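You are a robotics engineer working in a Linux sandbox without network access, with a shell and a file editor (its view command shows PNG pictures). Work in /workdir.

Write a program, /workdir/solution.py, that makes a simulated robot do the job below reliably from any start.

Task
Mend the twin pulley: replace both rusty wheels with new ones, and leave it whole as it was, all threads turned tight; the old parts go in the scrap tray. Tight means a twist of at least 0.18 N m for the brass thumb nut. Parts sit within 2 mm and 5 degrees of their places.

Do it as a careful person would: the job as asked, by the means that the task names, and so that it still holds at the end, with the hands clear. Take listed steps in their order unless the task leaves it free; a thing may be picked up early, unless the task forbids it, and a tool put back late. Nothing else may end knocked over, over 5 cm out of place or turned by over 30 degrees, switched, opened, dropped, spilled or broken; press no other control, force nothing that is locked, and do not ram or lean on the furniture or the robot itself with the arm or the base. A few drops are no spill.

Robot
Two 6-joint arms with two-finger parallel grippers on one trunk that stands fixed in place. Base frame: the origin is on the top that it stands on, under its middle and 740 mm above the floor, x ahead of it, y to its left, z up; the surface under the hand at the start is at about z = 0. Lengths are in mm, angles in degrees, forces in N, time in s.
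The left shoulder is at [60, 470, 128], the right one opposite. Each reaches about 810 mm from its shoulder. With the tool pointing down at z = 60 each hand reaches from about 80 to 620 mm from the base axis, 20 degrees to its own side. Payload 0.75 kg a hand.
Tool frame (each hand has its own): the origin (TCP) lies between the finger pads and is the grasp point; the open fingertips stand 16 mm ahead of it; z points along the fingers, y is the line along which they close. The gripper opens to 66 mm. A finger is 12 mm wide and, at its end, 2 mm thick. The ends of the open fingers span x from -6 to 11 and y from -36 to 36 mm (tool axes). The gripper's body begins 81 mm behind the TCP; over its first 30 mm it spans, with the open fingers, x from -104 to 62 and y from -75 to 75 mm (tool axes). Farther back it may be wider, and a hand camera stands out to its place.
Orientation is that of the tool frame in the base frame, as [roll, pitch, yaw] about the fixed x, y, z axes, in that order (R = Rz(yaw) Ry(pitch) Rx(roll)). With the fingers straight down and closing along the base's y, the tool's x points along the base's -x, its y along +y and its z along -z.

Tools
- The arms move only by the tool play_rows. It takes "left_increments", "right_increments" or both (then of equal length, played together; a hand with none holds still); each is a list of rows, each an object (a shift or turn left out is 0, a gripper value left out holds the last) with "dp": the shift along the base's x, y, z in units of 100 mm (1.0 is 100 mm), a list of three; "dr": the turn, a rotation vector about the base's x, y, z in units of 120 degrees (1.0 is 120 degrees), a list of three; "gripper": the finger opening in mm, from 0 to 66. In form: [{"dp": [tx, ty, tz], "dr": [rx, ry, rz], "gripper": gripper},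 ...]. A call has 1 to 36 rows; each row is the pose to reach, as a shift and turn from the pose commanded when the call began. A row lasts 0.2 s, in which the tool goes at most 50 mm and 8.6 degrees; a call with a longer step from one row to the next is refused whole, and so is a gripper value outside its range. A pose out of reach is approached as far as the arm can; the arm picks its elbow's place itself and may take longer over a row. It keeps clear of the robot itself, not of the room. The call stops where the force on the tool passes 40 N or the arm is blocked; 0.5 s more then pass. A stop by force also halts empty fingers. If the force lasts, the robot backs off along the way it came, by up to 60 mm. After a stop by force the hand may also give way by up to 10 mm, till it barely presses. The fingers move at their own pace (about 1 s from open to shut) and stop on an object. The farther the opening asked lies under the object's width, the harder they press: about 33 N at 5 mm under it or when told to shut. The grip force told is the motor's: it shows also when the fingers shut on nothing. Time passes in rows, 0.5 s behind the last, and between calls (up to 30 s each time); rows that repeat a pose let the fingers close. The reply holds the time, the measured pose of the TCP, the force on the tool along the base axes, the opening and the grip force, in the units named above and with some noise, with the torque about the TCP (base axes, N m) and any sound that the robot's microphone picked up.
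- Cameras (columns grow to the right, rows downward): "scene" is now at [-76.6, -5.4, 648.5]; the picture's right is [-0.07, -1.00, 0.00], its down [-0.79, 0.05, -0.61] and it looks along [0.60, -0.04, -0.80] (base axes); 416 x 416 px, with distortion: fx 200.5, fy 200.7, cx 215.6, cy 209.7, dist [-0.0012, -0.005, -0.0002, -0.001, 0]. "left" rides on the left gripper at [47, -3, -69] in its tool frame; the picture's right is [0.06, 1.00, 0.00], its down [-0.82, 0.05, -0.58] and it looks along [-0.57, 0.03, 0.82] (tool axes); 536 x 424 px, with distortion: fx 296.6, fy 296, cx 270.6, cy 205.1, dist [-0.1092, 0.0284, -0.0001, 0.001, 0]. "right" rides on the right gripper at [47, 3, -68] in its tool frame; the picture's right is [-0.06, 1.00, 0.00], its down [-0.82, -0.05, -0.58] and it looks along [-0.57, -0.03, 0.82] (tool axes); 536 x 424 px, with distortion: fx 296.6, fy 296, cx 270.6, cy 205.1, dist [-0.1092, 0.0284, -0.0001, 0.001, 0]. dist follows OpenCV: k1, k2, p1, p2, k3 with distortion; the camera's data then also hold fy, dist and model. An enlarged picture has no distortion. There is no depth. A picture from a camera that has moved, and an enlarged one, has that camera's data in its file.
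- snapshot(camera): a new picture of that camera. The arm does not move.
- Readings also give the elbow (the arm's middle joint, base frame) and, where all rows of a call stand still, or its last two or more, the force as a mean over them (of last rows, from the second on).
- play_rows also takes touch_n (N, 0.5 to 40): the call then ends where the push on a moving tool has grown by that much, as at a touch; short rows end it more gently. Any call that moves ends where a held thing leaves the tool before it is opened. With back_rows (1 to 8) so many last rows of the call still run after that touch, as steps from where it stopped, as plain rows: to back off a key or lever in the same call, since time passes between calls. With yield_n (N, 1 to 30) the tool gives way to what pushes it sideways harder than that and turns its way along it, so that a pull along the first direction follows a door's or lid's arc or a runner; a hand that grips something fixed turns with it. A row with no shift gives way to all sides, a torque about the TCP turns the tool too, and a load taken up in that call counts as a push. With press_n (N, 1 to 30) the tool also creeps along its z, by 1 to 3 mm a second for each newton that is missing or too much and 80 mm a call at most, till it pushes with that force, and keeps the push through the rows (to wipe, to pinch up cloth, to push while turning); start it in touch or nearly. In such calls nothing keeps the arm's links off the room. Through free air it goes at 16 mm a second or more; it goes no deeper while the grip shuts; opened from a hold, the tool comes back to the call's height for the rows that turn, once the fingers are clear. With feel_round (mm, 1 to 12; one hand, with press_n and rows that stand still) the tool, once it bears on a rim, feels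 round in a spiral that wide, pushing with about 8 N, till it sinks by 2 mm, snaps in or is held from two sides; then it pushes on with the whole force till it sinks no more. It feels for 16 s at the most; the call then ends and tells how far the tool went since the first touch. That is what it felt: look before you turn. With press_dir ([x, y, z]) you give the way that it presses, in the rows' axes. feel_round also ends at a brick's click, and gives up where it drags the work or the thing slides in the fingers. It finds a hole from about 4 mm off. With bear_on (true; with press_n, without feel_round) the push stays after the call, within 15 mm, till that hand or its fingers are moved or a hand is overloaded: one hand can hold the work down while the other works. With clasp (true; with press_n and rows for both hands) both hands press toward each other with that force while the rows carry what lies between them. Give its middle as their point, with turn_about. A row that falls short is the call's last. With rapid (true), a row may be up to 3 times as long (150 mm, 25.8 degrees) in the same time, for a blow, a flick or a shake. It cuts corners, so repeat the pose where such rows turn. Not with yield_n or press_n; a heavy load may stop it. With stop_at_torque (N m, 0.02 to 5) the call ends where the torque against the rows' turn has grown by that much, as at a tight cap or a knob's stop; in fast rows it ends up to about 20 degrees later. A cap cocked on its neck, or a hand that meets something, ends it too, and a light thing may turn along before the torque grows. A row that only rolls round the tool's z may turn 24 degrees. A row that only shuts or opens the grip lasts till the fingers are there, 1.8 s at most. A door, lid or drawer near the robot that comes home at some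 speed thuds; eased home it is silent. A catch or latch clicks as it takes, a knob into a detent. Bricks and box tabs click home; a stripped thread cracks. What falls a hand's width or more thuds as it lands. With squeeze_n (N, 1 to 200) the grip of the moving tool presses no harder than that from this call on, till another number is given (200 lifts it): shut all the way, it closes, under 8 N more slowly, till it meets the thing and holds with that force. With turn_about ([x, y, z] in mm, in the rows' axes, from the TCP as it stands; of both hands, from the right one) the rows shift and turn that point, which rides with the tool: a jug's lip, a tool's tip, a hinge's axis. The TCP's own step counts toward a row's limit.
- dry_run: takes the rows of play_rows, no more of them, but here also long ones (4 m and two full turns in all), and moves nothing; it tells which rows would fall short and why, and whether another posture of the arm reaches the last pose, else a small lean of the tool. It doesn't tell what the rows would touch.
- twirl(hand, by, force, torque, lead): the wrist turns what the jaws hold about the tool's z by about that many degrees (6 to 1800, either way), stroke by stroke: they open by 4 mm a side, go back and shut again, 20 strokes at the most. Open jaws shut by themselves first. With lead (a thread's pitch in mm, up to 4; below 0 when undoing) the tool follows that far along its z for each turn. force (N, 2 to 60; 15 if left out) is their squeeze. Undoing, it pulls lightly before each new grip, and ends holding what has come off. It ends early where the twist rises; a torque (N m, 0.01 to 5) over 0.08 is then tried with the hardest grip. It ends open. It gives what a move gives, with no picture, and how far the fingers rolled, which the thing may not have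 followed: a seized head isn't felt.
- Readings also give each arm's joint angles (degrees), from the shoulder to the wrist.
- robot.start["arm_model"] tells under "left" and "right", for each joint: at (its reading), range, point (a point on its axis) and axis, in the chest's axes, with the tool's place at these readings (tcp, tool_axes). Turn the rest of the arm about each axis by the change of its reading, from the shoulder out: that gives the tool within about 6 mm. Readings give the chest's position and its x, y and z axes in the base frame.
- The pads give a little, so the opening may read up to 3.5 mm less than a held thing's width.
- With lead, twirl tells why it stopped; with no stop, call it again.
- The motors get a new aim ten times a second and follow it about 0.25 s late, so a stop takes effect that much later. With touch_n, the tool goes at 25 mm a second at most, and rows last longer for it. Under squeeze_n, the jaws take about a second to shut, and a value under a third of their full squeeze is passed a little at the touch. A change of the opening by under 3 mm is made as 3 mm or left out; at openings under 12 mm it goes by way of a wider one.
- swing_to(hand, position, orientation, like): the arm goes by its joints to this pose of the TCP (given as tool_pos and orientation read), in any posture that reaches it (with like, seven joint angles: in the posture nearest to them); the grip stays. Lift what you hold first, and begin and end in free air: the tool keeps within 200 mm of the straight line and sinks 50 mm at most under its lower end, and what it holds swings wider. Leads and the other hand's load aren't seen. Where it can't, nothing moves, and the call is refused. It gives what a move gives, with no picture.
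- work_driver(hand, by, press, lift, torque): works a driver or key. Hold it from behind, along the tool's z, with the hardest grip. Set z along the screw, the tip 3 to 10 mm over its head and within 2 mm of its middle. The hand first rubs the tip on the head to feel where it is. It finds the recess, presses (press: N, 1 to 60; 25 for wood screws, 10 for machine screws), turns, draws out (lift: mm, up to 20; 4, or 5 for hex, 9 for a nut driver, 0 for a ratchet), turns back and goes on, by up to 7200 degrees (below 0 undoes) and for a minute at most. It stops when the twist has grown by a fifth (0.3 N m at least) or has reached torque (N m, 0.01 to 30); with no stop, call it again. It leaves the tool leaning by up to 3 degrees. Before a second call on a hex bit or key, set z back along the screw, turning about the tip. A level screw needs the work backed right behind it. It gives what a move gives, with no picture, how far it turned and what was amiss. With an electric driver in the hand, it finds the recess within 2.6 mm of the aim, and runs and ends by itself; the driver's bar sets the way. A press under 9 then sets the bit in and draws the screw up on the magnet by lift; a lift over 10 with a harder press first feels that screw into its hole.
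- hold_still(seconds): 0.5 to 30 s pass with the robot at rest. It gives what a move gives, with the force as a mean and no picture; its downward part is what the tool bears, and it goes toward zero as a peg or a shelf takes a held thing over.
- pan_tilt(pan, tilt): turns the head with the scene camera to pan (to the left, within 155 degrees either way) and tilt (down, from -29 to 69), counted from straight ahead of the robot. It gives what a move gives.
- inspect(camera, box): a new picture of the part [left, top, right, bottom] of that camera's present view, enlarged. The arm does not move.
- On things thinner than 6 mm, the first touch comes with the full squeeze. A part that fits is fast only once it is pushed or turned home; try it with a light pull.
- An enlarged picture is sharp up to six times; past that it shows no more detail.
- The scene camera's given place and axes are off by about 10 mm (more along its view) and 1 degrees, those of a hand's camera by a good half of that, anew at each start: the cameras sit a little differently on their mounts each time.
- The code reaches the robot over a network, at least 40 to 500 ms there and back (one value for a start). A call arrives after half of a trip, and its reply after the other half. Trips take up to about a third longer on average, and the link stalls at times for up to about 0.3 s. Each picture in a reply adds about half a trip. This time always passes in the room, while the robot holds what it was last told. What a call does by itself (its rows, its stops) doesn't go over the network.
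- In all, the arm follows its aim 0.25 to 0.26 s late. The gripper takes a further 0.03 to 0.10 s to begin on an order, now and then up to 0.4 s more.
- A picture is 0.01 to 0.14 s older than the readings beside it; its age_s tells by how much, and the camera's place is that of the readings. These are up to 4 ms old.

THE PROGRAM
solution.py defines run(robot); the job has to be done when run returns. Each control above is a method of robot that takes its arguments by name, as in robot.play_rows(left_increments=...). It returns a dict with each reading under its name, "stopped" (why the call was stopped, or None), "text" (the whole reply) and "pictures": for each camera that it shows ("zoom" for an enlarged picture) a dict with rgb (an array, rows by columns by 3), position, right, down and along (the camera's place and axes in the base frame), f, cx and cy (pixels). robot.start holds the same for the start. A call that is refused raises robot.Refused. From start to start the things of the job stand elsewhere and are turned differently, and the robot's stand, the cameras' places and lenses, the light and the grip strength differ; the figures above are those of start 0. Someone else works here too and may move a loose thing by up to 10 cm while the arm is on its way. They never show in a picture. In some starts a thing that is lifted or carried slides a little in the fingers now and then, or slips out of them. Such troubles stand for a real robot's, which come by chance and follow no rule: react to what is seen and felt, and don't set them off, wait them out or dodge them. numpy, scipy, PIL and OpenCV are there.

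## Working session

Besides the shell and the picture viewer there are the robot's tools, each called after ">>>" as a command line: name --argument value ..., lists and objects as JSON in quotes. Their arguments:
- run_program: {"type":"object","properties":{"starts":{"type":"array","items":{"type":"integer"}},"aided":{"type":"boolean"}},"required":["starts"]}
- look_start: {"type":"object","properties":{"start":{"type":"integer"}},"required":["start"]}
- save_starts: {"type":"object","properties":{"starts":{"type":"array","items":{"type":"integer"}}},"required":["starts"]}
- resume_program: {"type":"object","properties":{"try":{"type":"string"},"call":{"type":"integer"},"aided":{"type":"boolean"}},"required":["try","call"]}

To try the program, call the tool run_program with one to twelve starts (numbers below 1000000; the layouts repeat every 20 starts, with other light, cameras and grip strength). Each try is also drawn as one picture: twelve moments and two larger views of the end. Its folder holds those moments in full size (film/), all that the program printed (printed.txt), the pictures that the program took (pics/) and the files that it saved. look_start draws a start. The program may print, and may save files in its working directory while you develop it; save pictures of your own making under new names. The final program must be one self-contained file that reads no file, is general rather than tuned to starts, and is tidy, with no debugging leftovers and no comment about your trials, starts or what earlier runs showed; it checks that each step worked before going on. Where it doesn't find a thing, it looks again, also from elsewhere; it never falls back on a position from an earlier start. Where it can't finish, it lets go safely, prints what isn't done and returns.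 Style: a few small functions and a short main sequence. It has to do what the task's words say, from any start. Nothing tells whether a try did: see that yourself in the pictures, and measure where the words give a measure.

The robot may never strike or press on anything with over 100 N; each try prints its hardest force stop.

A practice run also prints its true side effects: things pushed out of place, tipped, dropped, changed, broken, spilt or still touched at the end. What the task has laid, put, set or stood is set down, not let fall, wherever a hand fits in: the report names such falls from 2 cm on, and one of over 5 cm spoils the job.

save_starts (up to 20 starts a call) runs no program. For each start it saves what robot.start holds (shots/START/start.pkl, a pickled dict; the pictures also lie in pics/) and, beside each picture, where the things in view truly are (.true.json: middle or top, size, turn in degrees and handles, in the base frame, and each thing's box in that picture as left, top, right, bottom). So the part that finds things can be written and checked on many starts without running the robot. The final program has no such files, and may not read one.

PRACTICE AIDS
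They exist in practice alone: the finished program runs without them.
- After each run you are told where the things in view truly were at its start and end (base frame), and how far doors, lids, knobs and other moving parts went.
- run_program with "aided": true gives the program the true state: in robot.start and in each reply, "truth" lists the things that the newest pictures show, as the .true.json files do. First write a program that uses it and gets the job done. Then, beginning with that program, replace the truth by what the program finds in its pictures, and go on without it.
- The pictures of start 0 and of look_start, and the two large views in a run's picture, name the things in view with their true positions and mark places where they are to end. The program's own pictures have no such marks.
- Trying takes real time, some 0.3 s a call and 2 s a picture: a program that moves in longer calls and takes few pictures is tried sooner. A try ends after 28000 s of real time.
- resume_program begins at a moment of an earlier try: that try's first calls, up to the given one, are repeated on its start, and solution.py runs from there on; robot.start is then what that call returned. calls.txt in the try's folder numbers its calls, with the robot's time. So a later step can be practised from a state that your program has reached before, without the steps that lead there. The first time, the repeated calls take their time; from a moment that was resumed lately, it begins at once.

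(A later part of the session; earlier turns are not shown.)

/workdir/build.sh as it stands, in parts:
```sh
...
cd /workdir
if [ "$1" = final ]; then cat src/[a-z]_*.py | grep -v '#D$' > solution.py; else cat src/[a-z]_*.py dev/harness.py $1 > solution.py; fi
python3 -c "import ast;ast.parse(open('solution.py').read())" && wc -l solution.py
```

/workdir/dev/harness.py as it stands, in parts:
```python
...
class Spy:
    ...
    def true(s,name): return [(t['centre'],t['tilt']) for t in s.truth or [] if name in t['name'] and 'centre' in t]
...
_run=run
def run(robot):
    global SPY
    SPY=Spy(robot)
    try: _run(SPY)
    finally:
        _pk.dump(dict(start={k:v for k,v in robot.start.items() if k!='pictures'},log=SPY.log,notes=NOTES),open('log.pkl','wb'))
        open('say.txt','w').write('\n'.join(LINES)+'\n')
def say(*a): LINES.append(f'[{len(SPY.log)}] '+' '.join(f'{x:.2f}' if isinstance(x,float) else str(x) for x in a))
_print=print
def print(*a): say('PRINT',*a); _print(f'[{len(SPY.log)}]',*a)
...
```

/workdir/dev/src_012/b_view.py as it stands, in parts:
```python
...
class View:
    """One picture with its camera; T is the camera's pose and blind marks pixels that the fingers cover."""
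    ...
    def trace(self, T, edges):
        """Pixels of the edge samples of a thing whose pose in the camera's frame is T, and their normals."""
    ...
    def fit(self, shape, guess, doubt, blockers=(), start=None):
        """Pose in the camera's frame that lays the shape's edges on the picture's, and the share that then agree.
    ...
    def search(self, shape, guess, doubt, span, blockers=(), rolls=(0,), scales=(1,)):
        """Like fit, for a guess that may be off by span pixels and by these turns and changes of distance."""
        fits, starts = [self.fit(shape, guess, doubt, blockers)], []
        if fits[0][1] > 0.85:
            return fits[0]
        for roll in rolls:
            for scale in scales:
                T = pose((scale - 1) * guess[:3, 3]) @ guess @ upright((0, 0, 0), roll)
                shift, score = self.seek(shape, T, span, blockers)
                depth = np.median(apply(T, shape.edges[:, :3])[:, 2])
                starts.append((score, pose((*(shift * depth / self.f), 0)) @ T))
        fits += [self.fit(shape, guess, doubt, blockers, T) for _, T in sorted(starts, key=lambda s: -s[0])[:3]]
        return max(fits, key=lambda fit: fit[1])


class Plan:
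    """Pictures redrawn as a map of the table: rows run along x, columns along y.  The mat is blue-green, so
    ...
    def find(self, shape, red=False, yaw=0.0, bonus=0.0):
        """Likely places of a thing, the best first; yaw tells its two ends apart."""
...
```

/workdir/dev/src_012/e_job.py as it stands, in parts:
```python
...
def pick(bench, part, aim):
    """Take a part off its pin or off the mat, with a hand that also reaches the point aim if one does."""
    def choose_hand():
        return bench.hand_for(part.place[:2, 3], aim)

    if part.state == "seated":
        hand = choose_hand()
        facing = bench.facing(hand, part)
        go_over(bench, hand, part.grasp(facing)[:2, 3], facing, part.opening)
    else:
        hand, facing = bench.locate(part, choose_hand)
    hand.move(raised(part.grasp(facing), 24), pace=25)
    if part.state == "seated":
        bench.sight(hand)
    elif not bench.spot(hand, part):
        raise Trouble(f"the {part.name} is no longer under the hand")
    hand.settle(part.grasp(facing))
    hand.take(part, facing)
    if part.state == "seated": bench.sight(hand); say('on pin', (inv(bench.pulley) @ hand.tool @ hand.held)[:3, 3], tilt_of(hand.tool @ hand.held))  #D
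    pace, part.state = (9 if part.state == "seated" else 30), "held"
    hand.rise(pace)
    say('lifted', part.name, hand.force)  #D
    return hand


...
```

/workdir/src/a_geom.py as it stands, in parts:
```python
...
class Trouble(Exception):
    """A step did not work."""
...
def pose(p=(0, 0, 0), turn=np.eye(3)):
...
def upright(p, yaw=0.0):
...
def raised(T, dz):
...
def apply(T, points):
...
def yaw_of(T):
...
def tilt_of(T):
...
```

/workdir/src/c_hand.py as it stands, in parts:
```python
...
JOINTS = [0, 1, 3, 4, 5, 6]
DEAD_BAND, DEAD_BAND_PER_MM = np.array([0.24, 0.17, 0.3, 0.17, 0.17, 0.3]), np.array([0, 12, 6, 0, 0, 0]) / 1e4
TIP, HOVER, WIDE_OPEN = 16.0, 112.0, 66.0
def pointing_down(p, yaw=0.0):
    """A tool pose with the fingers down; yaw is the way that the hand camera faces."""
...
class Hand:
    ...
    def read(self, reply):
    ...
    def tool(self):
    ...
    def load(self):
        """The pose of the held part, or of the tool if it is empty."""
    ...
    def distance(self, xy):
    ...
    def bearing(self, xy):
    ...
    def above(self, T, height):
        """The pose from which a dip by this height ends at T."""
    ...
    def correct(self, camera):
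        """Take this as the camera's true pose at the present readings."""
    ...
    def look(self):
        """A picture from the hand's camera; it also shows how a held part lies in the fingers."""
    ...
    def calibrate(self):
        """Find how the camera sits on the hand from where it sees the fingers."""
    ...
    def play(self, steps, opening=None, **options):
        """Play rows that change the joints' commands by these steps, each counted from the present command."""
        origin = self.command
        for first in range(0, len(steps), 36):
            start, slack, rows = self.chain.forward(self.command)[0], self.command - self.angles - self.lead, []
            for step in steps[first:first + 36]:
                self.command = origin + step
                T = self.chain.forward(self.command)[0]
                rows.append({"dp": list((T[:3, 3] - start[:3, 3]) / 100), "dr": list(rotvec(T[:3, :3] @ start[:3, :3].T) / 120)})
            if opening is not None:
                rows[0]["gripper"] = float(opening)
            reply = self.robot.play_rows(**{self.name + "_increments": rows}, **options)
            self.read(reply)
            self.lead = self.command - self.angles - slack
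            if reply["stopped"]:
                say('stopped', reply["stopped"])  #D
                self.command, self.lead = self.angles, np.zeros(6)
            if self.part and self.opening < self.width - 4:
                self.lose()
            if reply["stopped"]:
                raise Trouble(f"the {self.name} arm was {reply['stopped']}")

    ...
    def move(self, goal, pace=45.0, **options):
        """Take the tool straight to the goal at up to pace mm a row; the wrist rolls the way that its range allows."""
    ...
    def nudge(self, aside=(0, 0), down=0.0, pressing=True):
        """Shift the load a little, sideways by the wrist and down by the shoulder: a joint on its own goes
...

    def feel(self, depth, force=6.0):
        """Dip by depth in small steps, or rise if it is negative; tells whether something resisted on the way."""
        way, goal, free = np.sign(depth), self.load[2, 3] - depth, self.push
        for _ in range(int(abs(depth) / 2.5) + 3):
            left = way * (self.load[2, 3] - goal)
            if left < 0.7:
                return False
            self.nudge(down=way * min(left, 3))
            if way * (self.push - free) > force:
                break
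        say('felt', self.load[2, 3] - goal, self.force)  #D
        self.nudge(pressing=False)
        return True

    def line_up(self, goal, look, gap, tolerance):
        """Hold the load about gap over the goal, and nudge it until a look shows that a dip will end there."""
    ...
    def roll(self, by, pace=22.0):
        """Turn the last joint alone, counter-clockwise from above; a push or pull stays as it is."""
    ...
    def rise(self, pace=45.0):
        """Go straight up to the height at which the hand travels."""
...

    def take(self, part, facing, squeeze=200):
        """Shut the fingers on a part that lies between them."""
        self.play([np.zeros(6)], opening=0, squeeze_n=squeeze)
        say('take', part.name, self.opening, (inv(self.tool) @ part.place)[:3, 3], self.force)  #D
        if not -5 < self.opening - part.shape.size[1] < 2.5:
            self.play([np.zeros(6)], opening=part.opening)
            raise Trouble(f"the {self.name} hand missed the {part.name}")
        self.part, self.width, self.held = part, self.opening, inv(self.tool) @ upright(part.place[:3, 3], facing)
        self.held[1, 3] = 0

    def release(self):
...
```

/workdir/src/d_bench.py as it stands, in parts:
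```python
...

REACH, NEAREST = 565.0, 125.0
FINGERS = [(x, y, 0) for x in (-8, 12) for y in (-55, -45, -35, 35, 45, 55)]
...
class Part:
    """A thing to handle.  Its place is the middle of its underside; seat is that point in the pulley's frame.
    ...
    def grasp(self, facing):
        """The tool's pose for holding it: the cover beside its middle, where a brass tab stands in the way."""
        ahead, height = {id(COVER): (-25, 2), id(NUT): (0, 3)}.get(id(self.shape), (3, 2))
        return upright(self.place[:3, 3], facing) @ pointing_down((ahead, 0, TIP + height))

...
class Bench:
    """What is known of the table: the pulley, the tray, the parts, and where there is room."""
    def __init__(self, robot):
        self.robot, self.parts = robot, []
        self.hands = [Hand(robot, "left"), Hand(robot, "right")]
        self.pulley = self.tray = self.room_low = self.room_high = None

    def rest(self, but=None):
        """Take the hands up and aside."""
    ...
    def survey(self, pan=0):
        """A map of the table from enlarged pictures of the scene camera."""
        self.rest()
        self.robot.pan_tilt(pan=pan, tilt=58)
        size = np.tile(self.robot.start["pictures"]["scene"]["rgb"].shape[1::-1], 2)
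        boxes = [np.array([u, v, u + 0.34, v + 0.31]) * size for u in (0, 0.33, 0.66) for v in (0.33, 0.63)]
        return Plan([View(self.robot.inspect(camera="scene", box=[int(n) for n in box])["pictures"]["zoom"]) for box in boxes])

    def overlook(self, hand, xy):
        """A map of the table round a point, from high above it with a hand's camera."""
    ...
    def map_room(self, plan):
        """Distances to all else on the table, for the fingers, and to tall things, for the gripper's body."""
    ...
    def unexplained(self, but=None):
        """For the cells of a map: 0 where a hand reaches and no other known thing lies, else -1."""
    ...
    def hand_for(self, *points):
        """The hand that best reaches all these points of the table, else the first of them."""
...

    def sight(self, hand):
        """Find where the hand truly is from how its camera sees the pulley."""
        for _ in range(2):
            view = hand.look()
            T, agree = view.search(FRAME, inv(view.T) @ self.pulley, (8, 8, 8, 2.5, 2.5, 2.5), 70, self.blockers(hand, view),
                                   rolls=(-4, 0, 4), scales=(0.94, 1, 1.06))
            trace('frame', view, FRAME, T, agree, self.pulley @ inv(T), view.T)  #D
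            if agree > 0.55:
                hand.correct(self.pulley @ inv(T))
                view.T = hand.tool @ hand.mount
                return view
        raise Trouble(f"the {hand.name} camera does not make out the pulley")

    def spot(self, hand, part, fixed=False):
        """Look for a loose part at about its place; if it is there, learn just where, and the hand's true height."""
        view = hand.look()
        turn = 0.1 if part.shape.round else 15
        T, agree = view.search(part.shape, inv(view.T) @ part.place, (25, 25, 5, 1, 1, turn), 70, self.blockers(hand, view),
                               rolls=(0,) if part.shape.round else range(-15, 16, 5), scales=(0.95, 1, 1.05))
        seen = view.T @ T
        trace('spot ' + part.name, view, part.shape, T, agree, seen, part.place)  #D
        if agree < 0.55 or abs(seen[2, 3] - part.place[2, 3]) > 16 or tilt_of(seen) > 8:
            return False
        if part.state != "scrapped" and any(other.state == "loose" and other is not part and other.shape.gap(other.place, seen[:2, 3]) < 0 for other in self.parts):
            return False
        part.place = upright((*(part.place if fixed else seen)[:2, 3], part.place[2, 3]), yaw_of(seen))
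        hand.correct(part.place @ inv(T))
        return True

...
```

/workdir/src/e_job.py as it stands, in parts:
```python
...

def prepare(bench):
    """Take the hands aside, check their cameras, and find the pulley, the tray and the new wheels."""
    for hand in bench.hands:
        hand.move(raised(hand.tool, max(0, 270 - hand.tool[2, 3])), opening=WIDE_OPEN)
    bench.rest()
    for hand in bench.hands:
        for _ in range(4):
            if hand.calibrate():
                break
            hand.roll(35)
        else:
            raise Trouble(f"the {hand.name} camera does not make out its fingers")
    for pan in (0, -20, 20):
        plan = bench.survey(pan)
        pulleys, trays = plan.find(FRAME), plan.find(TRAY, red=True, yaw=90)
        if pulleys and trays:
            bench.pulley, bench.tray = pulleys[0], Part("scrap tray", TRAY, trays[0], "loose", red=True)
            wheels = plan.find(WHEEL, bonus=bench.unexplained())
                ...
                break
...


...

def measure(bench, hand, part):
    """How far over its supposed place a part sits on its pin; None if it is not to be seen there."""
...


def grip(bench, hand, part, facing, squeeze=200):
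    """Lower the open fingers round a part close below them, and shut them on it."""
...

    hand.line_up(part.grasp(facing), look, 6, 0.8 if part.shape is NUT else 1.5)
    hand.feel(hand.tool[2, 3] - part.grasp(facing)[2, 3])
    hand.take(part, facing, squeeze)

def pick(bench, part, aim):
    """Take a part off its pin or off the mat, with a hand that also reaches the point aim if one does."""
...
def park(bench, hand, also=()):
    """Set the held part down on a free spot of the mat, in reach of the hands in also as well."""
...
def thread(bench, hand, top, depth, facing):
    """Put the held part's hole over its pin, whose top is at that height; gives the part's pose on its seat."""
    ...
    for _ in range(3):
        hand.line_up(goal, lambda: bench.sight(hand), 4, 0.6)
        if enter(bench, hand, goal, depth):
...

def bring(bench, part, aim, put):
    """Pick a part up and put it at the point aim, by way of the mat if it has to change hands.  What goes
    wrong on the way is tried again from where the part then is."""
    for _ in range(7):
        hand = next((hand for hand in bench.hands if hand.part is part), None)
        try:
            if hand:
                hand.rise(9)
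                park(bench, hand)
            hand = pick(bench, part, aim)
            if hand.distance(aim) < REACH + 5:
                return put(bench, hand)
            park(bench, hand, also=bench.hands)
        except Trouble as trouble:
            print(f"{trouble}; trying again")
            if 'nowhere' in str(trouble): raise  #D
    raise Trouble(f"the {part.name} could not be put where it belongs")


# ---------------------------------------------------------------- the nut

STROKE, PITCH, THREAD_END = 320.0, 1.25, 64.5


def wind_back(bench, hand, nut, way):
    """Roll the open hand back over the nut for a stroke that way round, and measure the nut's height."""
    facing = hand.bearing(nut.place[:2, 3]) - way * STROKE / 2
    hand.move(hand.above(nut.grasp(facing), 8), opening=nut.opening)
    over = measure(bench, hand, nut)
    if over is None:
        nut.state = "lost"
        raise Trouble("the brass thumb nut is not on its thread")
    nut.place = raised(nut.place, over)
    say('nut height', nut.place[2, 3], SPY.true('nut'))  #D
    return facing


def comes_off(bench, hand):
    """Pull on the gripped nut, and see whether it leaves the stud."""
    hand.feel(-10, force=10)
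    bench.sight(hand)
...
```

```bash
cd /workdir && python3 - <<'E'
p='src/c_hand.py'; s=open(p).read()
s=s.replace("np.array([0.24, 0.17, 0.3, 0.17, 0.17, 0.3])","np.array([0.24, 0.17, 0.3, 0.11, 0.13, 0.3])")
s=s.replace("if self.part and self.opening < self.width - 4:","if self.part and self.part.state != \"seated\" and self.opening < self.width - 4:")
s=s.replace("def take(self, part, facing, squeeze=200):","def take(self, part, facing):").replace("opening=0, squeeze_n=squeeze)","opening=0)")
s=s.replace("self.nudge(down=way * min(left, 3))","self.nudge(down=way * min(left, step))").replace("def feel(self, depth, force=6.0):","def feel(self, depth, force=6.0):")
s=s.replace("""        way, goal, free = np.sign(depth), self.load[2, 3] - depth, self.push
        for _ in range(int(abs(depth) / 2.5) + 3):""","""        way, goal, free, step = np.sign(depth), self.load[2, 3] - depth, self.push, self.distance(self.load[:2, 3]) / 110
        for _ in range(int(abs(depth) / step) + 4):""")
open(p,'w').write(s)

p='src/b_view.py'; s=open(p).read()
s=s.replace("""        return max(fits, key=lambda fit: fit[1])
""","""        return max(fits, key=lambda fit: fit[1])
""")
open(p,'w').write(s)

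p='src/d_bench.py'; s=open(p).read()
s=s.replace("id(NUT): (0, 3)}","id(NUT): (0.7, 3)}")
s=s.replace("""        self.pulley = self.tray = self.room_low = self.room_high = None
""","""        self.pulley = self.tray = self.room_low = self.room_high = None
        self.scene_error = np.eye(4)
""")
s=s.replace("""        return Plan([View(self.robot.inspect(camera="scene", box=[int(n) for n in box])["pictures"]["zoom"]) for box in boxes])
""","""        views = [View(self.robot.inspect(camera="scene", box=[int(n) for n in box])["pictures"]["zoom"]) for box in boxes]
        for view in views:
            view.T = inv(self.scene_error) @ view.T
        return Plan(views)
""")
a=s.index("    def sight(self"); b=s.index("    def spot(self")
s=s[:a]+'''    def sight(self, hand):
        """Find where the hand truly is from how its camera sees the pulley."""
        for _ in range(2):
            view, doubt = hand.look(), (8, 8, 8, 2.5, 2.5, 2.5)
            blockers = self.blockers(hand, view)
            T, agree = view.search(FRAME, inv(view.T) @ self.pulley, doubt, 80, blockers, rolls=(-4, 0, 4), scales=(0.94, 1, 1.06))
            if agree < 0.85:
                T, agree = view.fit(FRAME, T, doubt, blockers)
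            trace('frame', view, FRAME, T, agree, self.pulley @ inv(T), view.T)  #D
            if agree > 0.55:
                hand.correct(self.pulley @ inv(T))
                view.T = hand.tool @ hand.mount
                return view
        raise Trouble(f"the {hand.name} camera does not make out the pulley")

    def sight_from_afar(self, hand):
        """Like sight, for a hand that may be a long way from where it is thought to be."""
        xy = self.pulley[:2, 3]
        near = -1.0 * (norm(Plan.GRID - xy, axis=-1) > 120)
        for seen in self.overlook(hand, xy).find(FRAME, yaw=yaw_of(self.pulley), bonus=near)[:1]:
            hand.shift[:2] += xy - seen[:2, 3]
            say('afar', xy - seen[:2, 3], yaw_of(seen))  #D
        self.sight(hand)

'''+s[b:]
open(p,'w').write(s)

p='src/e_job.py'; s=open(p).read()
a=s.index("def prepare(bench"); b=s.index("def measure(bench")
s=s[:a]+'''def wake(bench):
    """Take the hands up and aside, and find how their cameras sit."""
    for hand in bench.hands:
        hand.move(raised(hand.tool, max(0, 270 - hand.tool[2, 3])), opening=WIDE_OPEN)
    bench.rest()
    for hand in bench.hands:
        for _ in range(4):
            if hand.calibrate():
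                break
            hand.roll(35)
        else:
            raise Trouble(f"the {hand.name} camera does not make out its fingers")


def find_pulley(bench):
    """Find the pulley with the scene camera and both hands' cameras; their difference corrects the scene camera."""
    for pan in PANS:
        for bench.pulley in bench.survey(pan).find(FRAME)[:1]:
            for hand in bench.hands:
                bench.sight_from_afar(hand)
            bench.scene_error = pose((*np.mean([hand.shift[:2] for hand in bench.hands], axis=0), 0))
            bench.pulley = inv(bench.scene_error) @ bench.pulley
            for hand in bench.hands:
                hand.shift -= bench.scene_error[:3, 3]
            say('pulley', bench.pulley[:2, 3], yaw_of(bench.pulley), bench.scene_error[:2, 3], [(h.shift, h.bend[3:]) for h in bench.hands])  #D
            return
    raise Trouble("the pulley is not in sight")


def find_supplies(bench):
    """Find the scrap tray and the two new wheels, and map the free room on the mat."""
    for pan in PANS:
        plan, bench.tray = bench.survey(pan), None
        for place in plan.find(TRAY, red=True, yaw=90)[:1]:
            bench.tray = Part("scrap tray", TRAY, place, "loose", red=True)
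            wheels = plan.find(WHEEL, bonus=bench.unexplained())
            say('survey', place[:2, 3], [w[:2, 3] for w in wheels])  #D
            if len(wheels) >= 2:
                new_wheels = [Part("new wheel", WHEEL, place, "loose") for place in sorted(wheels[:2], key=lambda T: T[1, 3])]
                bench.parts += new_wheels
                bench.map_room(plan)
                return new_wheels
    raise Trouble("the tray and two new wheels are not all in sight")


def seated_part(bench, name, shape, seat, red=False):
    bench.parts.append(Part(name, shape, bench.pulley @ upright(seat, 90), "seated", seat, red))
    return bench.parts[-1]


def go_over(bench, hand, xy, facing, opening=None):
    """Bring the hand over a point of the pulley, and find where it truly is."""
    bench.rest(but=hand)
    hand.rise()
    hand.move(pointing_down((*xy, HOVER), facing), opening=opening)
    try:
        bench.sight(hand)
    except Trouble:
        bench.sight_from_afar(hand)
        raise


'''+s[b:]
s=s.replace("def grip(bench, hand, part, facing, squeeze=200):","def grip(bench, hand, part, facing):").replace("hand.take(part, facing, squeeze)","hand.take(part, facing)")
s=s.replace("hand.line_up(part.grasp(facing), look, 6, 0.8 if part.shape is NUT else 1.5)","hand.line_up(part.grasp(facing), look, 6, 1.2 if part.shape is NUT else 1.8)")
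s=s.replace("hand.line_up(goal, lambda: bench.sight(hand), 4, 0.6)","hand.line_up(goal, lambda: bench.sight(hand), 4, 1.0)")
a=s.index("def bring(bench")
s=s[:a]+'''def bring(bench, part, aim, put):
    """Pick a part up and put it at the point aim, by way of the mat if it has to change hands."""
    hand = pick(bench, part, aim)
    if hand.distance(aim) > REACH + 5:
        park(bench, hand, also=bench.hands)
        hand = pick(bench, part, aim)
    put(bench, hand)


def look_on_pin(bench, part):
    """See whether a part that was lost over the pulley has fallen onto its pin."""
    last, seat = part.place, bench.pulley @ upright(part.seat, 90)
    if part.state == "lost" and norm((last - seat)[:2, 3]) < 40:
        hand, part.state, part.place = bench.hand_for(seat[:2, 3]), "seated", seat
        facing = bench.facing(hand, part)
        go_over(bench, hand, part.grasp(facing)[:2, 3], facing, part.opening)
        over = measure(bench, hand, part)
        part.state, part.place = ("lost", last) if over is None else ("seated", raised(seat, over))


def recover(bench):
    """After trouble: put down what the hands hold, and take them up."""
    for hand in bench.hands:
        if hand.part and hand.part.state == "seated":
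            hand.release()
        hand.rise(9)
        if hand.part:
            park(bench, hand)
    for part in bench.parts:
        look_on_pin(bench, part)


def persist(step, bench, *arguments):
    """Do a step; what goes wrong is tried again from how things then stand."""
    for attempt in range(6):
        try:
            if attempt:
                recover(bench)
            return step(bench, *arguments)
        except Trouble as trouble:
            print(trouble)
            if 'nowhere' in str(trouble) and attempt > 1: break  #D
    raise Trouble("repeated tries did not help")


# ---------------------------------------------------------------- the nut

STROKE, THREAD_END, TIGHT = 320.0, 64.5, 0.18


def wind_back(bench, hand, nut, way):
    """Roll the open hand back over the nut for a stroke that way round, measure the nut's height and grip it."""
    facing = hand.bearing(nut.place[:2, 3]) - way * STROKE / 2
    hand.move(hand.above(nut.grasp(facing), 8), opening=nut.opening)
    over = measure(bench, hand, nut)
    if over is None:
        nut.state = "lost"
        raise Trouble("the brass thumb nut is not on its thread")
    nut.place = raised(nut.place, over)
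    say('nut height', nut.place[2, 3], SPY.true('nut'))  #D
    grip(bench, hand, nut, facing)


def comes_off(bench, hand):
    """Pull on the gripped nut, and see whether it leaves the stud."""
    hand.feel(-10, force=10)
    bench.sight(hand)
    say('pulled', hand.load[2, 3], hand.force)  #D
    if hand.load[2, 3] > THREAD_END + 2 and hand.opening > hand.width - 4:
        hand.part.state = "held"
        hand.rise()
        return True
    hand.part.state = "seated"
    hand.release()
    return False


def unscrew(bench, nut):
    """Turn the nut off stroke by stroke, and set it aside."""
    if nut.state != "seated":
        return bring(bench, nut, nut.place[:2, 3], park) if nut.state == "lost" else None
    hand = bench.hand_for(nut.place[:2, 3])
    go_over(bench, hand, nut.place[:2, 3], yaw_of(bench.pulley), nut.opening)
    for _ in range(14):
        wind_back(bench, hand, nut, 1)
        hand.roll(STROKE)
        if nut.place[2, 3] < THREAD_END - 3.5:
            hand.release()
        elif comes_off(bench, hand):
            return park(bench, hand)
    raise Trouble("the brass thumb nut does not come off")


def start_thread(bench, hand):
    """Set the held nut on the stud, give it a first stroke and make sure that the thread has taken it."""
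    nut, xy = hand.part, bench.pulley[:2, 3]
    thread(bench, hand, STUD_TOP, 1.2, hand.bearing(xy) + STROKE / 2)
    say('held', hand.held[:3, 3], tilt_of(hand.held), tilt_of(hand.tool))  #D
    hand.feel(3, force=4)
    hand.roll(-STROKE, pace=12)
    nut.place = upright((*xy, THREAD_END - 1))
    if comes_off(bench, hand):
        raise Trouble("the brass thumb nut does not take the thread")


def tighten(hand, idle):
    """Turn the gripped nut on in small steps until it is well tight or the fingers slip round it; gives the
    greatest twist beyond the idle twist of the wrist's friction."""
    turned, strained, best = 0, 0, 0.0
    while turned < STROKE and strained < 15 and best < 1.8 * TIGHT:
        step = 3 if hand.twist - idle > 0.08 or best > 0.15 else 12
        hand.roll(-step, pace=6)
        turned, best = turned + step, max(best, hand.twist - idle)
        strained += best > 0.15
        say('twist', turned, hand.twist - idle, hand.opening, [t['yaw'] for t in SPY.truth or [] if 'nut' in t['name']])  #D
    return best


def screw_on(bench, nut):
    """Put the nut on the stud, run it down and tighten it."""
    if nut.state != "seated":
        bring(bench, nut, bench.pulley[:2, 3], start_thread)
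    hand, idle, twists = bench.hand_for(nut.place[:2, 3]), [], []
    go_over(bench, hand, nut.place[:2, 3], yaw_of(bench.pulley), nut.opening)
    for _ in range(14):
        wind_back(bench, hand, nut, -1)
        if nut.place[2, 3] > nut.seat[2] + 2:
            hand.roll(-STROKE)
            idle.append(hand.twist)
        else:
            twists.append(tighten(hand, np.median(idle or 0.08)))
        hand.release()
        if max(twists, default=0) > 1.8 * TIGHT or sum(twist > 1.3 * TIGHT for twist in twists) > 1:
            print(f"the brass thumb nut is tightened with {max(twists):.2f} N m")
            return hand.rise()
    raise Trouble("the brass thumb nut does not get tight")


# ---------------------------------------------------------------- the job

def mend(bench):
    wake(bench)
    persist(find_pulley, bench)
    nut = seated_part(bench, "brass thumb nut", NUT, (0, 0, 57))
    cover = seated_part(bench, "cover plate", COVER, (0, 0, 49))
    collars = [seated_part(bench, "steel collar", COLLAR, (0, y, 40)) for y in (-PIN_Y, PIN_Y)]
    old_wheels = [seated_part(bench, "rusty wheel", WHEEL, (0, y, 28), red=True) for y in (-PIN_Y, PIN_Y)]
    new_wheels = find_supplies(bench)
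    for new, old in zip(new_wheels, old_wheels):
        new.seat = old.seat

    persist(unscrew, bench, nut)
    for part in (cover, *collars):
        persist(bring, bench, part, part.place[:2, 3], park)
    for wheel in old_wheels:
        persist(bring, bench, wheel, bench.tray.place[:2, 3], scrap)
    for part in (*new_wheels, *collars, cover):
        persist(bring, bench, part, apply(bench.pulley, part.seat)[:2], mount)
    persist(screw_on, bench, nut)
    bench.rest()


def run(robot):
    try:
        mend(Bench(robot))
    except Trouble as trouble:
        print("GAVE UP", trouble)
'''
open(p,'w').write(s)
p='src/d_bench.py'; s=open(p).read()
s=s.replace("REACH, NEAREST = 565.0, 125.0","REACH, NEAREST, PANS = 565.0, 125.0, (0, -20, 20)")
open(p,'w').write(s)
p='dev/harness.py'; s=open(p).read()
s=s.replace("    try: _run(SPY)\n","    try: _run(SPY)\n    except Exception as e:\n        import traceback; _print('CRASH',repr(e),[(f.name,f.lineno) for f in traceback.extract_tb(e.__traceback__)][2:])\n")
open(p,'w').write(s)
E
./build.sh
```

```text
1167 solution.py
```

>>> run_program --starts '[100,101,106,110]' --aided true

```text
start 100: the program ran to its end; ended at 794 s after 663 calls; force stops 0; side effects: none; picture: runs/015_start100/film.png
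truly, at the start (base frame, mm): new wheel middle [276.0, -268.0, 6.0], turned -166.0 degrees; new wheel middle [141.0, -208.0, 6.0], turned -126.0 degrees; pulley cover plate middle [290.0, -80.0, 53.0], turned -90.0 degrees; brass thumb nut middle [290.0, -80.0, 64.0], turned -90.0 degrees; rusty wheel middle [290.0, -40.0, 34.0], turned -90.0 degrees; rusty wheel middle [290.0, -120.0, 34.0], turned -90.0 degrees; scrap tray top [280.0, 230.0, 4.0], turned -90.0 degrees; leaflet middle [529.0, -85.0, 133.0], turned -88.0 degrees; scrap tray middle [280.0, 230.0, 14.0], turned -90.0 degrees
truly, at the end (base frame, mm): new wheel middle [290.0, -120.0, 34.0], turned -126.0 degrees; new wheel middle [290.0, -40.0, 34.0], turned -116.0 degrees; steel collar middle [290.0, -120.0, 44.0], turned -65.0 degrees; pulley cover plate middle [290.0, -80.0, 53.0], turned -90.0 degrees; brass thumb nut middle [290.0, -80.0, 63.0], turned -40.0 degrees; rusty wheel middle [279.0, 273.0, 10.0], turned -75.0 degrees; rusty wheel middle [281.0, 197.0, 10.0], turned -122.0 degrees; scrap tray top [280.0, 229.0, 4.0], turned -90.0 degrees; scrap tray middle [280.0, 229.0, 14.0], turned -90.0 degrees
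[251] there is no room in the tray for the rusty wheel
[274] there is no clear spot for the rusty wheel
[297] there is no clear spot for the rusty wheel
[448] the cover plate slipped in the right hand
[454] the cover plate is no longer under the hand
[459] the cover plate is no longer under the hand
[464] the cover plate is no longer under the hand
[469] the cover plate is no longer under the hand
[661] the brass thumb nut is tightened with 0.34 N m

start 101: the program ran to its end; ended at 579 s after 462 calls; force stops 2, the hardest at 57 N; side effects: sp rusty0 is still touched; picture: runs/015_start101/film.png
truly, at the start (base frame, mm): new wheel middle [301.0, -316.0, 6.0], turned 97.0 degrees; new wheel middle [221.0, -216.0, 6.0], turned 111.0 degrees; pulley cover plate middle [290.0, 20.0, 53.0], turned -90.0 degrees; brass thumb nut middle [290.0, 20.0, 64.0], turned -90.0 degrees; rusty wheel middle [290.0, 60.0, 34.0], turned -90.0 degrees; rusty wheel middle [290.0, -20.0, 34.0], turned -90.0 degrees; scrap tray top [280.0, 330.0, 4.0], turned -90.0 degrees; leaflet middle [569.0, -46.0, 133.0], turned -91.0 degrees; scrap tray middle [280.0, 330.0, 14.0], turned -90.0 degrees
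truly, at the end (base frame, mm): new wheel middle [301.0, -316.0, 6.0], turned 97.0 degrees; steel collar middle [387.0, 152.0, 4.0], turned -96.0 degrees; new wheel middle [221.0, -216.0, 6.0], turned 111.0 degrees; steel collar middle [289.0, -154.0, 4.0], turned -122.0 degrees; pulley cover plate middle [461.0, 304.0, 4.0], turned -90.0 degrees; brass thumb nut middle [192.0, 149.0, 7.0], turned -176.0 degrees; rusty wheel middle [606.0, 361.0, 91.0], turned 26.0 degrees; rusty wheel middle [277.0, 286.0, 10.0], turned 167.0 degrees; scrap tray top [276.0, 329.0, 4.0], turned -92.0 degrees; scrap tray middle [276.0, 329.0, 14.0], turned -92.0 degrees; leaflet middle [569.0, -46.0, 133.0], turned -91.0 degrees; leaflet middle [891.0, 20.0, 133.0], turned 90.0 degrees
[53] the left arm was stopped in row 16 (left hand): the force on the tool passed its limit at 57 N (the readings are from after the stop); the commanded pose is now the measured one
[223] the rusty wheel slipped in the left hand
[251] there is no room in the tray for the rusty wheel
[295] there is no room in the tray for the rusty wheel
[297] the rusty wheel slipped in the left hand
[343] the left arm was stopped in row 4 (left hand): the force on the tool passed its limit at 42 N (the readings are from after the stop); the commanded pose is now the measured one
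[367] there is no clear spot for the rusty wheel
[391] there is no clear spot for the rusty wheel
[415] there is no clear spot for the rusty wheel
[438] there is no clear spot for the rusty wheel
[462] there is no clear spot for the rusty wheel
[462] GAVE UP repeated tries did not help

start 106: the program ran to its end; ended at 497 s after 376 calls; force stops 1, the hardest at 42 N; side effects: sp rusty0 is still touched; picture: runs/015_start106/film.png
truly, at the start (base frame, mm): new wheel middle [363.0, -149.0, 6.0], turned -42.0 degrees; new wheel middle [154.0, 27.0, 6.0], turned 163.0 degrees; pulley cover plate middle [340.0, 70.0, 53.0], turned -90.0 degrees; brass thumb nut middle [340.0, 70.0, 64.0], turned -90.0 degrees; rusty wheel middle [340.0, 110.0, 34.0], turned -90.0 degrees; rusty wheel middle [340.0, 30.0, 34.0], turned -90.0 degrees; scrap tray top [330.0, 380.0, 4.0], turned -90.0 degrees; leaflet middle [535.0, -43.0, 133.0], turned -89.0 degrees; scrap tray middle [330.0, 380.0, 14.0], turned -90.0 degrees
truly, at the end (base frame, mm): new wheel middle [363.0, -149.0, 6.0], turned -42.0 degrees; new wheel middle [154.0, 27.0, 6.0], turned 163.0 degrees; steel collar middle [247.0, 209.0, 4.0], turned -60.0 degrees; pulley cover plate middle [125.0, 185.0, 4.0], turned -90.0 degrees; brass thumb nut middle [236.0, 136.0, 7.0], turned -170.0 degrees; rusty wheel middle [346.0, 329.0, 82.0], turned -87.0 degrees; rusty wheel middle [342.0, 340.0, 10.0], turned -85.0 degrees; scrap tray top [337.0, 378.0, 4.0], turned -89.0 degrees; scrap tray middle [337.0, 378.0, 14.0], turned -89.0 degrees; leaflet middle [535.0, -43.0, 133.0], turned -89.0 degrees
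[220] the left arm was stopped in row 2 (left hand): the force on the tool passed its limit at 42 N (the readings are from after the stop); the commanded pose is now the measured one
[243] there is no clear spot for the rusty wheel
[267] there is no clear spot for the rusty wheel
[290] there is no clear spot for the rusty wheel
[339] there is no room in the tray for the rusty wheel
[376] there is no room in the tray for the rusty wheel
[376] GAVE UP repeated tries did not help

start 110: the program ran to its end; ended at 785 s after 643 calls; force stops 2, the hardest at 46 N; side effects: none; picture: runs/015_start110/film.png
truly, at the start (base frame, mm): new wheel middle [142.0, -340.0, 6.0], turned -57.0 degrees; new wheel middle [247.0, -269.0, 6.0], turned 62.0 degrees; pulley cover plate middle [190.0, -80.0, 53.0], turned -90.0 degrees; brass thumb nut middle [190.0, -80.0, 64.0], turned -90.0 degrees; rusty wheel middle [190.0, -40.0, 34.0], turned -90.0 degrees; rusty wheel middle [190.0, -120.0, 34.0], turned -90.0 degrees; scrap tray top [180.0, 230.0, 4.0], turned -90.0 degrees; leaflet middle [430.0, -180.0, 133.0], turned -89.0 degrees; scrap tray middle [180.0, 230.0, 14.0], turned -90.0 degrees
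truly, at the end (base frame, mm): new wheel middle [190.0, -120.0, 34.0], turned -26.0 degrees; new wheel middle [190.0, -40.0, 34.0], turned 103.0 degrees; steel collar middle [190.0, -120.0, 44.0], turned -98.0 degrees; pulley cover plate middle [190.0, -80.0, 53.0], turned -90.0 degrees; brass thumb nut middle [190.0, -80.0, 63.0], turned -47.0 degrees; rusty wheel middle [176.0, 272.0, 10.0], turned -88.0 degrees; rusty wheel middle [176.0, 200.0, 10.0], turned 171.0 degrees; scrap tray top [175.0, 230.0, 4.0], turned -89.0 degrees; leaflet middle [430.0, -180.0, 133.0], turned -89.0 degrees; scrap tray middle [175.0, 230.0, 14.0], turned -89.0 degrees
[170] the steel collar slipped in the right hand
[197] the right camera does not make out the pulley
[295] the right arm was stopped in row 8 (right hand): the force on the tool passed its limit at 46 N (the readings are from after the stop); the commanded pose is now the measured one
[405] the right camera does not make out the pulley
[408] the right arm was stopped in row 5 (right hand): the force on the tool passed its limit at 40 N (the readings are from after the stop); the commanded pose is now the measured one
[431] the steel collar slipped in the right hand
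[641] the brass thumb nut is tightened with 0.40 N m
```

```bash
cd /workdir; python3 dev/brief.py 015_start106 0 26 | cut -c1-200; python3 dev/brief.py 015_start106 180 245 | grep -v line | cut -c1-110; python3 dev/raw.py 015_start106 212 220 226 233 | cut -c1-150
```

```text
[5] mount left 1.00 [40.2 0.5 -62.2]
[6] mount right 1.00 [49.8 9.3 -64.5]
[15] afar [30. 0.] 3.00
[19] afar [42. -42.] 0.00
[20] pulley [333.6 64.1] 0.00 [47.4 -7.1] [(array([5. , -3.9, 4.2]), array([1.9, 2.1, -0.3])), (array([-5. , 3.9, 1.4]), array([-2.4, 2. , -0.5]))]
[186] take rusty wheel 50.00 [-2. 0.8 13.3] [0.3 1.5 4.7]
[189] ~ held 0.62 [2.2 -0.2 -2.4] [0.5 -1.4 0. ]
[189] ~ spot scrap tray 0.84 [-17.6 -0.5 -0.8] [1.1 0.4 1.8]
[191] ~ held 0.64 [-0.2 -0.1 0.2] [0.1 2.1 0. ]
[195] felt 14.63 [-2.5 -0.3 6.8]
[196] set down rusty wheel [329.4 333.9 8.7] 1.33 [-0.6 -0.7 2.5]
[199] ~ spot rusty wheel 0.89 [1.9 7.5 2.6] [0. 0.1 0. ]
[205] take rusty wheel 50.20 [0.3 1.5 15.1] [0.6 -0.6 4.9]
[208] ~ held 0.60 [0.3 0. -0.7] [0.2 -1.5 0. ]
[208] ~ spot scrap tray 0.98 [-6.2 -4.8 -5.9] [-0.1 0.1 2.1]
[210] ~ held 0.64 [-0.1 -0. 0. ] [-0.2 0.7 -0. ]
[213] felt 19.44 [-4.7 1.1 11.1]
[214] set down rusty wheel [337.5 402.8 13.5] 1.71 [-3.5 0.6 8.1]
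[217] ~ held 0.62 [-0.1 0. 0. ] [-0.1 0.3 -0. ]
[220] stopped stopped in row 2 (left hand): FORCE at 42 N
[220] PRINT the left arm was stopped in row 2 (left hand): FORCE at 42 N
[223] ~ held 0.70 [0. 0. -0.1] [0.1 0.4 0. ]
[227] felt 17.97 [-2.5 2. 12.8]
[228] set down rusty wheel [470.7 276.1 8.2] 1.17 [-0.4 1.5 8. ]
[234] felt 17.82 [-0.8 5.8 8.8]
[235] set down rusty wheel [31.6 164.1 7.8] 1.25 [-0.7 2.9 6.2]
[241] felt 18.30 [-5.2 0.7 5.9]
[242] set down rusty wheel [468.3 386.8 8.4] 0.96 [-2.9 1. 3.1]
[243] PRINT there is no clear spot for the rusty wheel
212 l 4 dp [ 2.7 -0.7 -9.2] dr [ 0.4  1.6 -0.6] g  -> [339.4, 407.3, 21.6] [175.7, -1.7] F [-3.7, 0.4, 4.7] Tz 0.02 w 49.4 
213 l 2 dp [-1.   0.2 -2.7] dr [ 0.1  0.5 -0. ] g  -> [339.6, 407.4, 21.3] [176.0, -1.5] F [-4.7, 1.1, 11.1] Tz -0.03 w 49.4 
214 l 2 dp [-0.2 -0.5  1.6] dr [-0.2 -0.1  0. ] g  -> [339.7, 407.3, 21.4] [176.0, -1.5] F [-3.5, 0.6, 8.1] Tz 0.0 w 49.4 
215 l 4 dp [ 2.1  0.6 89.2] dr [ 0.1 -1.   0.2] g  -> [341.5, 407.4, 102.0] [176.2, -1.8] F [0.3, -0.4, -2.3] Tz 0.01 w 49.4 
216 l 4 dp [ -3.2 -78.4  -3.4] dr [0.1 1.9 0.6] g  -> [339.3, 332.5, 103.2] [177.0, -2.1] F [-1.7, 1.1, -1.5] Tz -0.03 w 49.4 
217 snapshot {} 
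218 l 5 dp [  0.5  -1.2 -75.1] dr [-2.3 -2.3 -0.1] g  -> [342.0, 327.3, 33.7] [174.4, 0.5] F [-2.5, 0.9, 12.0] Tz 0.0 w 49.4 
219 l 4 dp [  1.7   1.  -12.1] dr [ 1.   1.2 -0.9] g  -> [342.3, 327.2, 33.2] [174.5, 0.5] F [-13.1, 4.0, 35.2] Tz 0.1 w 49.4 
220 l 2 dp [-0.9  0.5 -2.9] dr [ 0.2  0.5 -0. ] g  -> [342.7, 326.7, 34.0] [174.7, 0.3] F [-1.2, 0.4, 5.1] Tz 0.03 w 49.4 stopped in row 2 (left hand)

226 l 2 dp [-0.9  0.4 -4.1] dr [ 0.2  0.5 -0. ] g  -> [474.2, 280.5, 16.0] [177.9, 2.6] F [-0.4, 1.8, 8.8] Tz 0.02 w 49.4 
227 l 2 dp [-1.   0.5 -4.1] dr [0.2 0.5 0. ] g  -> [474.3, 280.5, 15.8] [178.0, 2.6] F [-2.5, 2.0, 12.8] Tz -0.01 w 49.4 
228 l 2 dp [ 1.9 -0.8  7.9] dr [-0.4 -0.9  0. ] g  -> [474.3, 280.4, 16.0] [178.0, 2.5] F [-0.4, 1.5, 8.0] Tz 0.03 w 49.4 
229 l 4 dp [  5.2  -2.  104.8] dr [-0.9 -2.1  0.2] g  -> [476.0, 279.4, 100.6] [178.0, 2.3] F [0.1, 0.8, -2.8] Tz 0.04 w 49.4 
230 l 17 dp [-447.3 -118.2   -8.8] dr [  1.9   1.2 -69.8] g  -> [35.5, 162.9, 107.8] [178.2, 1.9] F [0.1, 1.8, -1.8] Tz 0.0 w 49.4 
231 snapshot {} 
232 l 6 dp [ -3.8  -3.4 -84. ] dr [-1.8 -0.1 -0.8] g  -> [30.8, 156.3, 28.5] [177.6, 4.4] F [-0.2, -1.1, -0.4] Tz -0.04 w 49.4 
233 l 4 dp [ 1.2 -3.7 -9.6] dr [1.4 0.2 0.1] g  -> [29.7, 157.9, 16.0] [178.2, 2.6] F [0.2, 1.7, 0.0] Tz 0.02 w 49.4 
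```

```bash
cd /workdir && python3 dev/brief.py 015_start101 44 58 | cut -c1-110; python3 dev/raw.py 015_start101 50 53 | cut -c1-150; python3 dev/brief.py 015_start101 212 226 | cut -c1-110; python3 dev/raw.py 015_start101 220 223 | cut -c1-150;  python3 dev/brief.py 015_start100 436 476 | cut -c1-110; python3 dev/raw.py 015_start100 444 448 | cut -c1-150
```

```text
[44] line [-0.9 7.5] 10.55 2.87
[46] ~ frame 0.67 [0.6 0.2 -2.2] [-0.6 -0.1 -0.3]
[46] line [1.1 0.4] 9.78 1.55
[48] felt 2.07 [-2.1 1. 9.2]
[50] take nut 28.40 [-0.3 -0.8 21.2] [-0.7 -2.4 6.4]
[53] stopped stopped in row 16 (left hand): FORCE at 57 N
[53] PRINT the left arm was stopped in row 16 (left hand): FORCE at 57 N
[58] ~ measure nut 0.92 [0. 0. 1.2] [-0.7 0.5 0. ]
[58] nut height 58.45 [([290.0, 20.0, 65.0], 0)]
50 l 1 dp [0. 0. 0.] dr [0. 0. 0.] g 0.0 -> [288.2, 23.7, 73.8] [176.6, -0.7] F [-0.7, -2.4, 6.4] Tz -0.01 w 28.4 
51 l 15 dp [ 0.  0. -0.] dr [ -0.9  -2.7 -39.9] g  -> [289.1, 23.9, 73.9] [178.0, -2.8] F [-0.7, -1.1, 4.8] Tz -0.05 w 28.2 
52 l 1 dp [0. 0. 0.] dr [0. 0. 0.] g 47.0 -> [288.6, 24.1, 73.6] [177.9, -2.7] F [-0.6, 1.4, 1.0] Tz 0.0 w 47.3 
53 l 26 dp [-1.3 -1.6 18. ] dr [-2.4  1.9 39.6] g 47.0 -> [247.6, 31.4, 76.3] [-174.6, -1.3] F [-1.2, 1.5, 1.7] Tz 0.01 w 47.3 stopped in row 16 (left

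[216] line [2.4 -1.5] 7.18 0.70
[218] line [0.6 -0.4] 3.82 0.63
[220] take rusty wheel 49.50 [1.8 -0.1 16.5] [-0.6 2.3 3.2]
[222] SOUND heard: thud
[222] stopped stopped in row 11 (left hand): the held thing left the tool
[223] PRINT the rusty wheel slipped in the left hand
220 l 1 dp [0. 0. 0.] dr [0. 0. 0.] g 0.0 -> [289.6, -18.6, 44.2] [-178.4, 0.9] F [-0.6, 2.3, 3.2] Tz -0.05 w 49.5 
221 l 13 dp [ 0.8 -1.7 86.4] dr [-2.1 -1.  -0.8] g  -> [290.2, -20.9, 110.5] [-178.3, 1.0] F [-1.0, -1.5, -2.8] Tz -0.04 w 49.5 
222 l 16 dp [  5.5 425.   10. ] dr [ 0.6 -1.   0.6] g  -> [295.3, 274.6, 140.5] [-179.3, 2.9] F [1.1, -1.1, 0.4] Tz 0.02 w 1.9 stopped in row 11 (left
223 l 5 dp [0. 0. 0.] dr [0. 0. 0.] g  -> [295.0, 274.7, 140.5] [-179.3, 2.9] F [-0.5, 0.6, 0.0] Tz 0.02 w 0.0 

[436] ~ measure steel collar 0.87 [-0. -0.1 0.3] [0.8 -0.3 -0. ]
[439] ~ spot cover plate 0.95 [2. 0.8 1.2] [0.1 -0.4 0.5]
[441] ~ spot cover plate 0.98 [-0.2 0.1 0.2] [-0.1 0.2 -0.3]
[442] line [1.7 -0.4] 6.15 0.35
[445] take cover plate 32.80 [-24.9 -2.5 17.7] [0.9 -0.1 1.8]
[447] stopped stopped in row 8 (right hand): the held thing left the tool
[448] PRINT the cover plate slipped in the right hand
[452] ~ spot cover plate 0.63 [2.1 1.4 4.8] [0. -1. 2.4]
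[454] ~ spot cover plate 0.50 [0.3 -0.4 6.3] [0. 0.2 0.8]
[454] PRINT the cover plate is no longer under the hand
[457] ~ spot cover plate 0.63 [-0.3 0.7 0.5] [-0. -0.1 0. ]
[459] ~ spot cover plate 0.54 [0.7 -1. 5.7] [0. -0. 0.6]
[459] PRINT the cover plate is no longer under the hand
[462] ~ spot cover plate 0.65 [0.5 -0.5 -0.8] [-0. -0.3 0. ]
[464] ~ spot cover plate 0.46 [1.2 -0.5 5.2] [0. -0.4 0.6]
[464] PRINT the cover plate is no longer under the hand
[467] ~ spot cover plate 0.64 [-0.3 0.1 0.4] [-0. -0.1 -0. ]
[469] ~ spot cover plate 0.53 [1.9 -0.5 3.7] [-0.2 -1.2 0.5]
[469] PRINT the cover plate is no longer under the hand
[472] ~ spot cover plate 0.65 [-0.4 -0.4 6.1] [0. -0.9 -0.6]
[474] ~ spot cover plate 0.57 [3.1 0. 1.2] [-0.1 -1.1 1.1]
[475] line [1.7 0.7] 8.38 0.27
444 r 2 dp [-1.1 -0.2 -2.7] dr [-0.1  0.5  0. ] g  -> [328.4, -412.2, 17.0] [-179.6, -0.2] F [0.0, 0.0, 0.9] Tz -0.03 w 50.0 
445 r 1 dp [0. 0. 0.] dr [0. 0. 0.] g 0.0 -> [327.9, -412.6, 16.4] [-179.9, -0.3] F [0.9, -0.1, 1.8] Tz -0.01 w 32.8 
446 r 6 dp [  5.1   1.5 101.2] dr [ 0.4 -1.5  0.4] g  -> [327.5, -412.8, 107.1] [179.6, -0.5] F [0.5, -0.1, -2.6] Tz -0.02 w 32.8 
447 r 12 dp [-41.9 310.3  -3.4] dr [ 0.8  1.2 -0.8] g  -> [302.6, -196.0, 108.2] [179.8, -0.2] F [-2.1, -3.1, -0.5] Tz 0.01 w 0.0 stopped in row 8 (ri
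448 r 5 dp [0. 0. 0.] dr [0. 0. 0.] g  -> [302.8, -195.8, 108.2] [179.8, -0.2] F [0.6, 1.0, 0.1] Tz 0.0 w 0.0 
```

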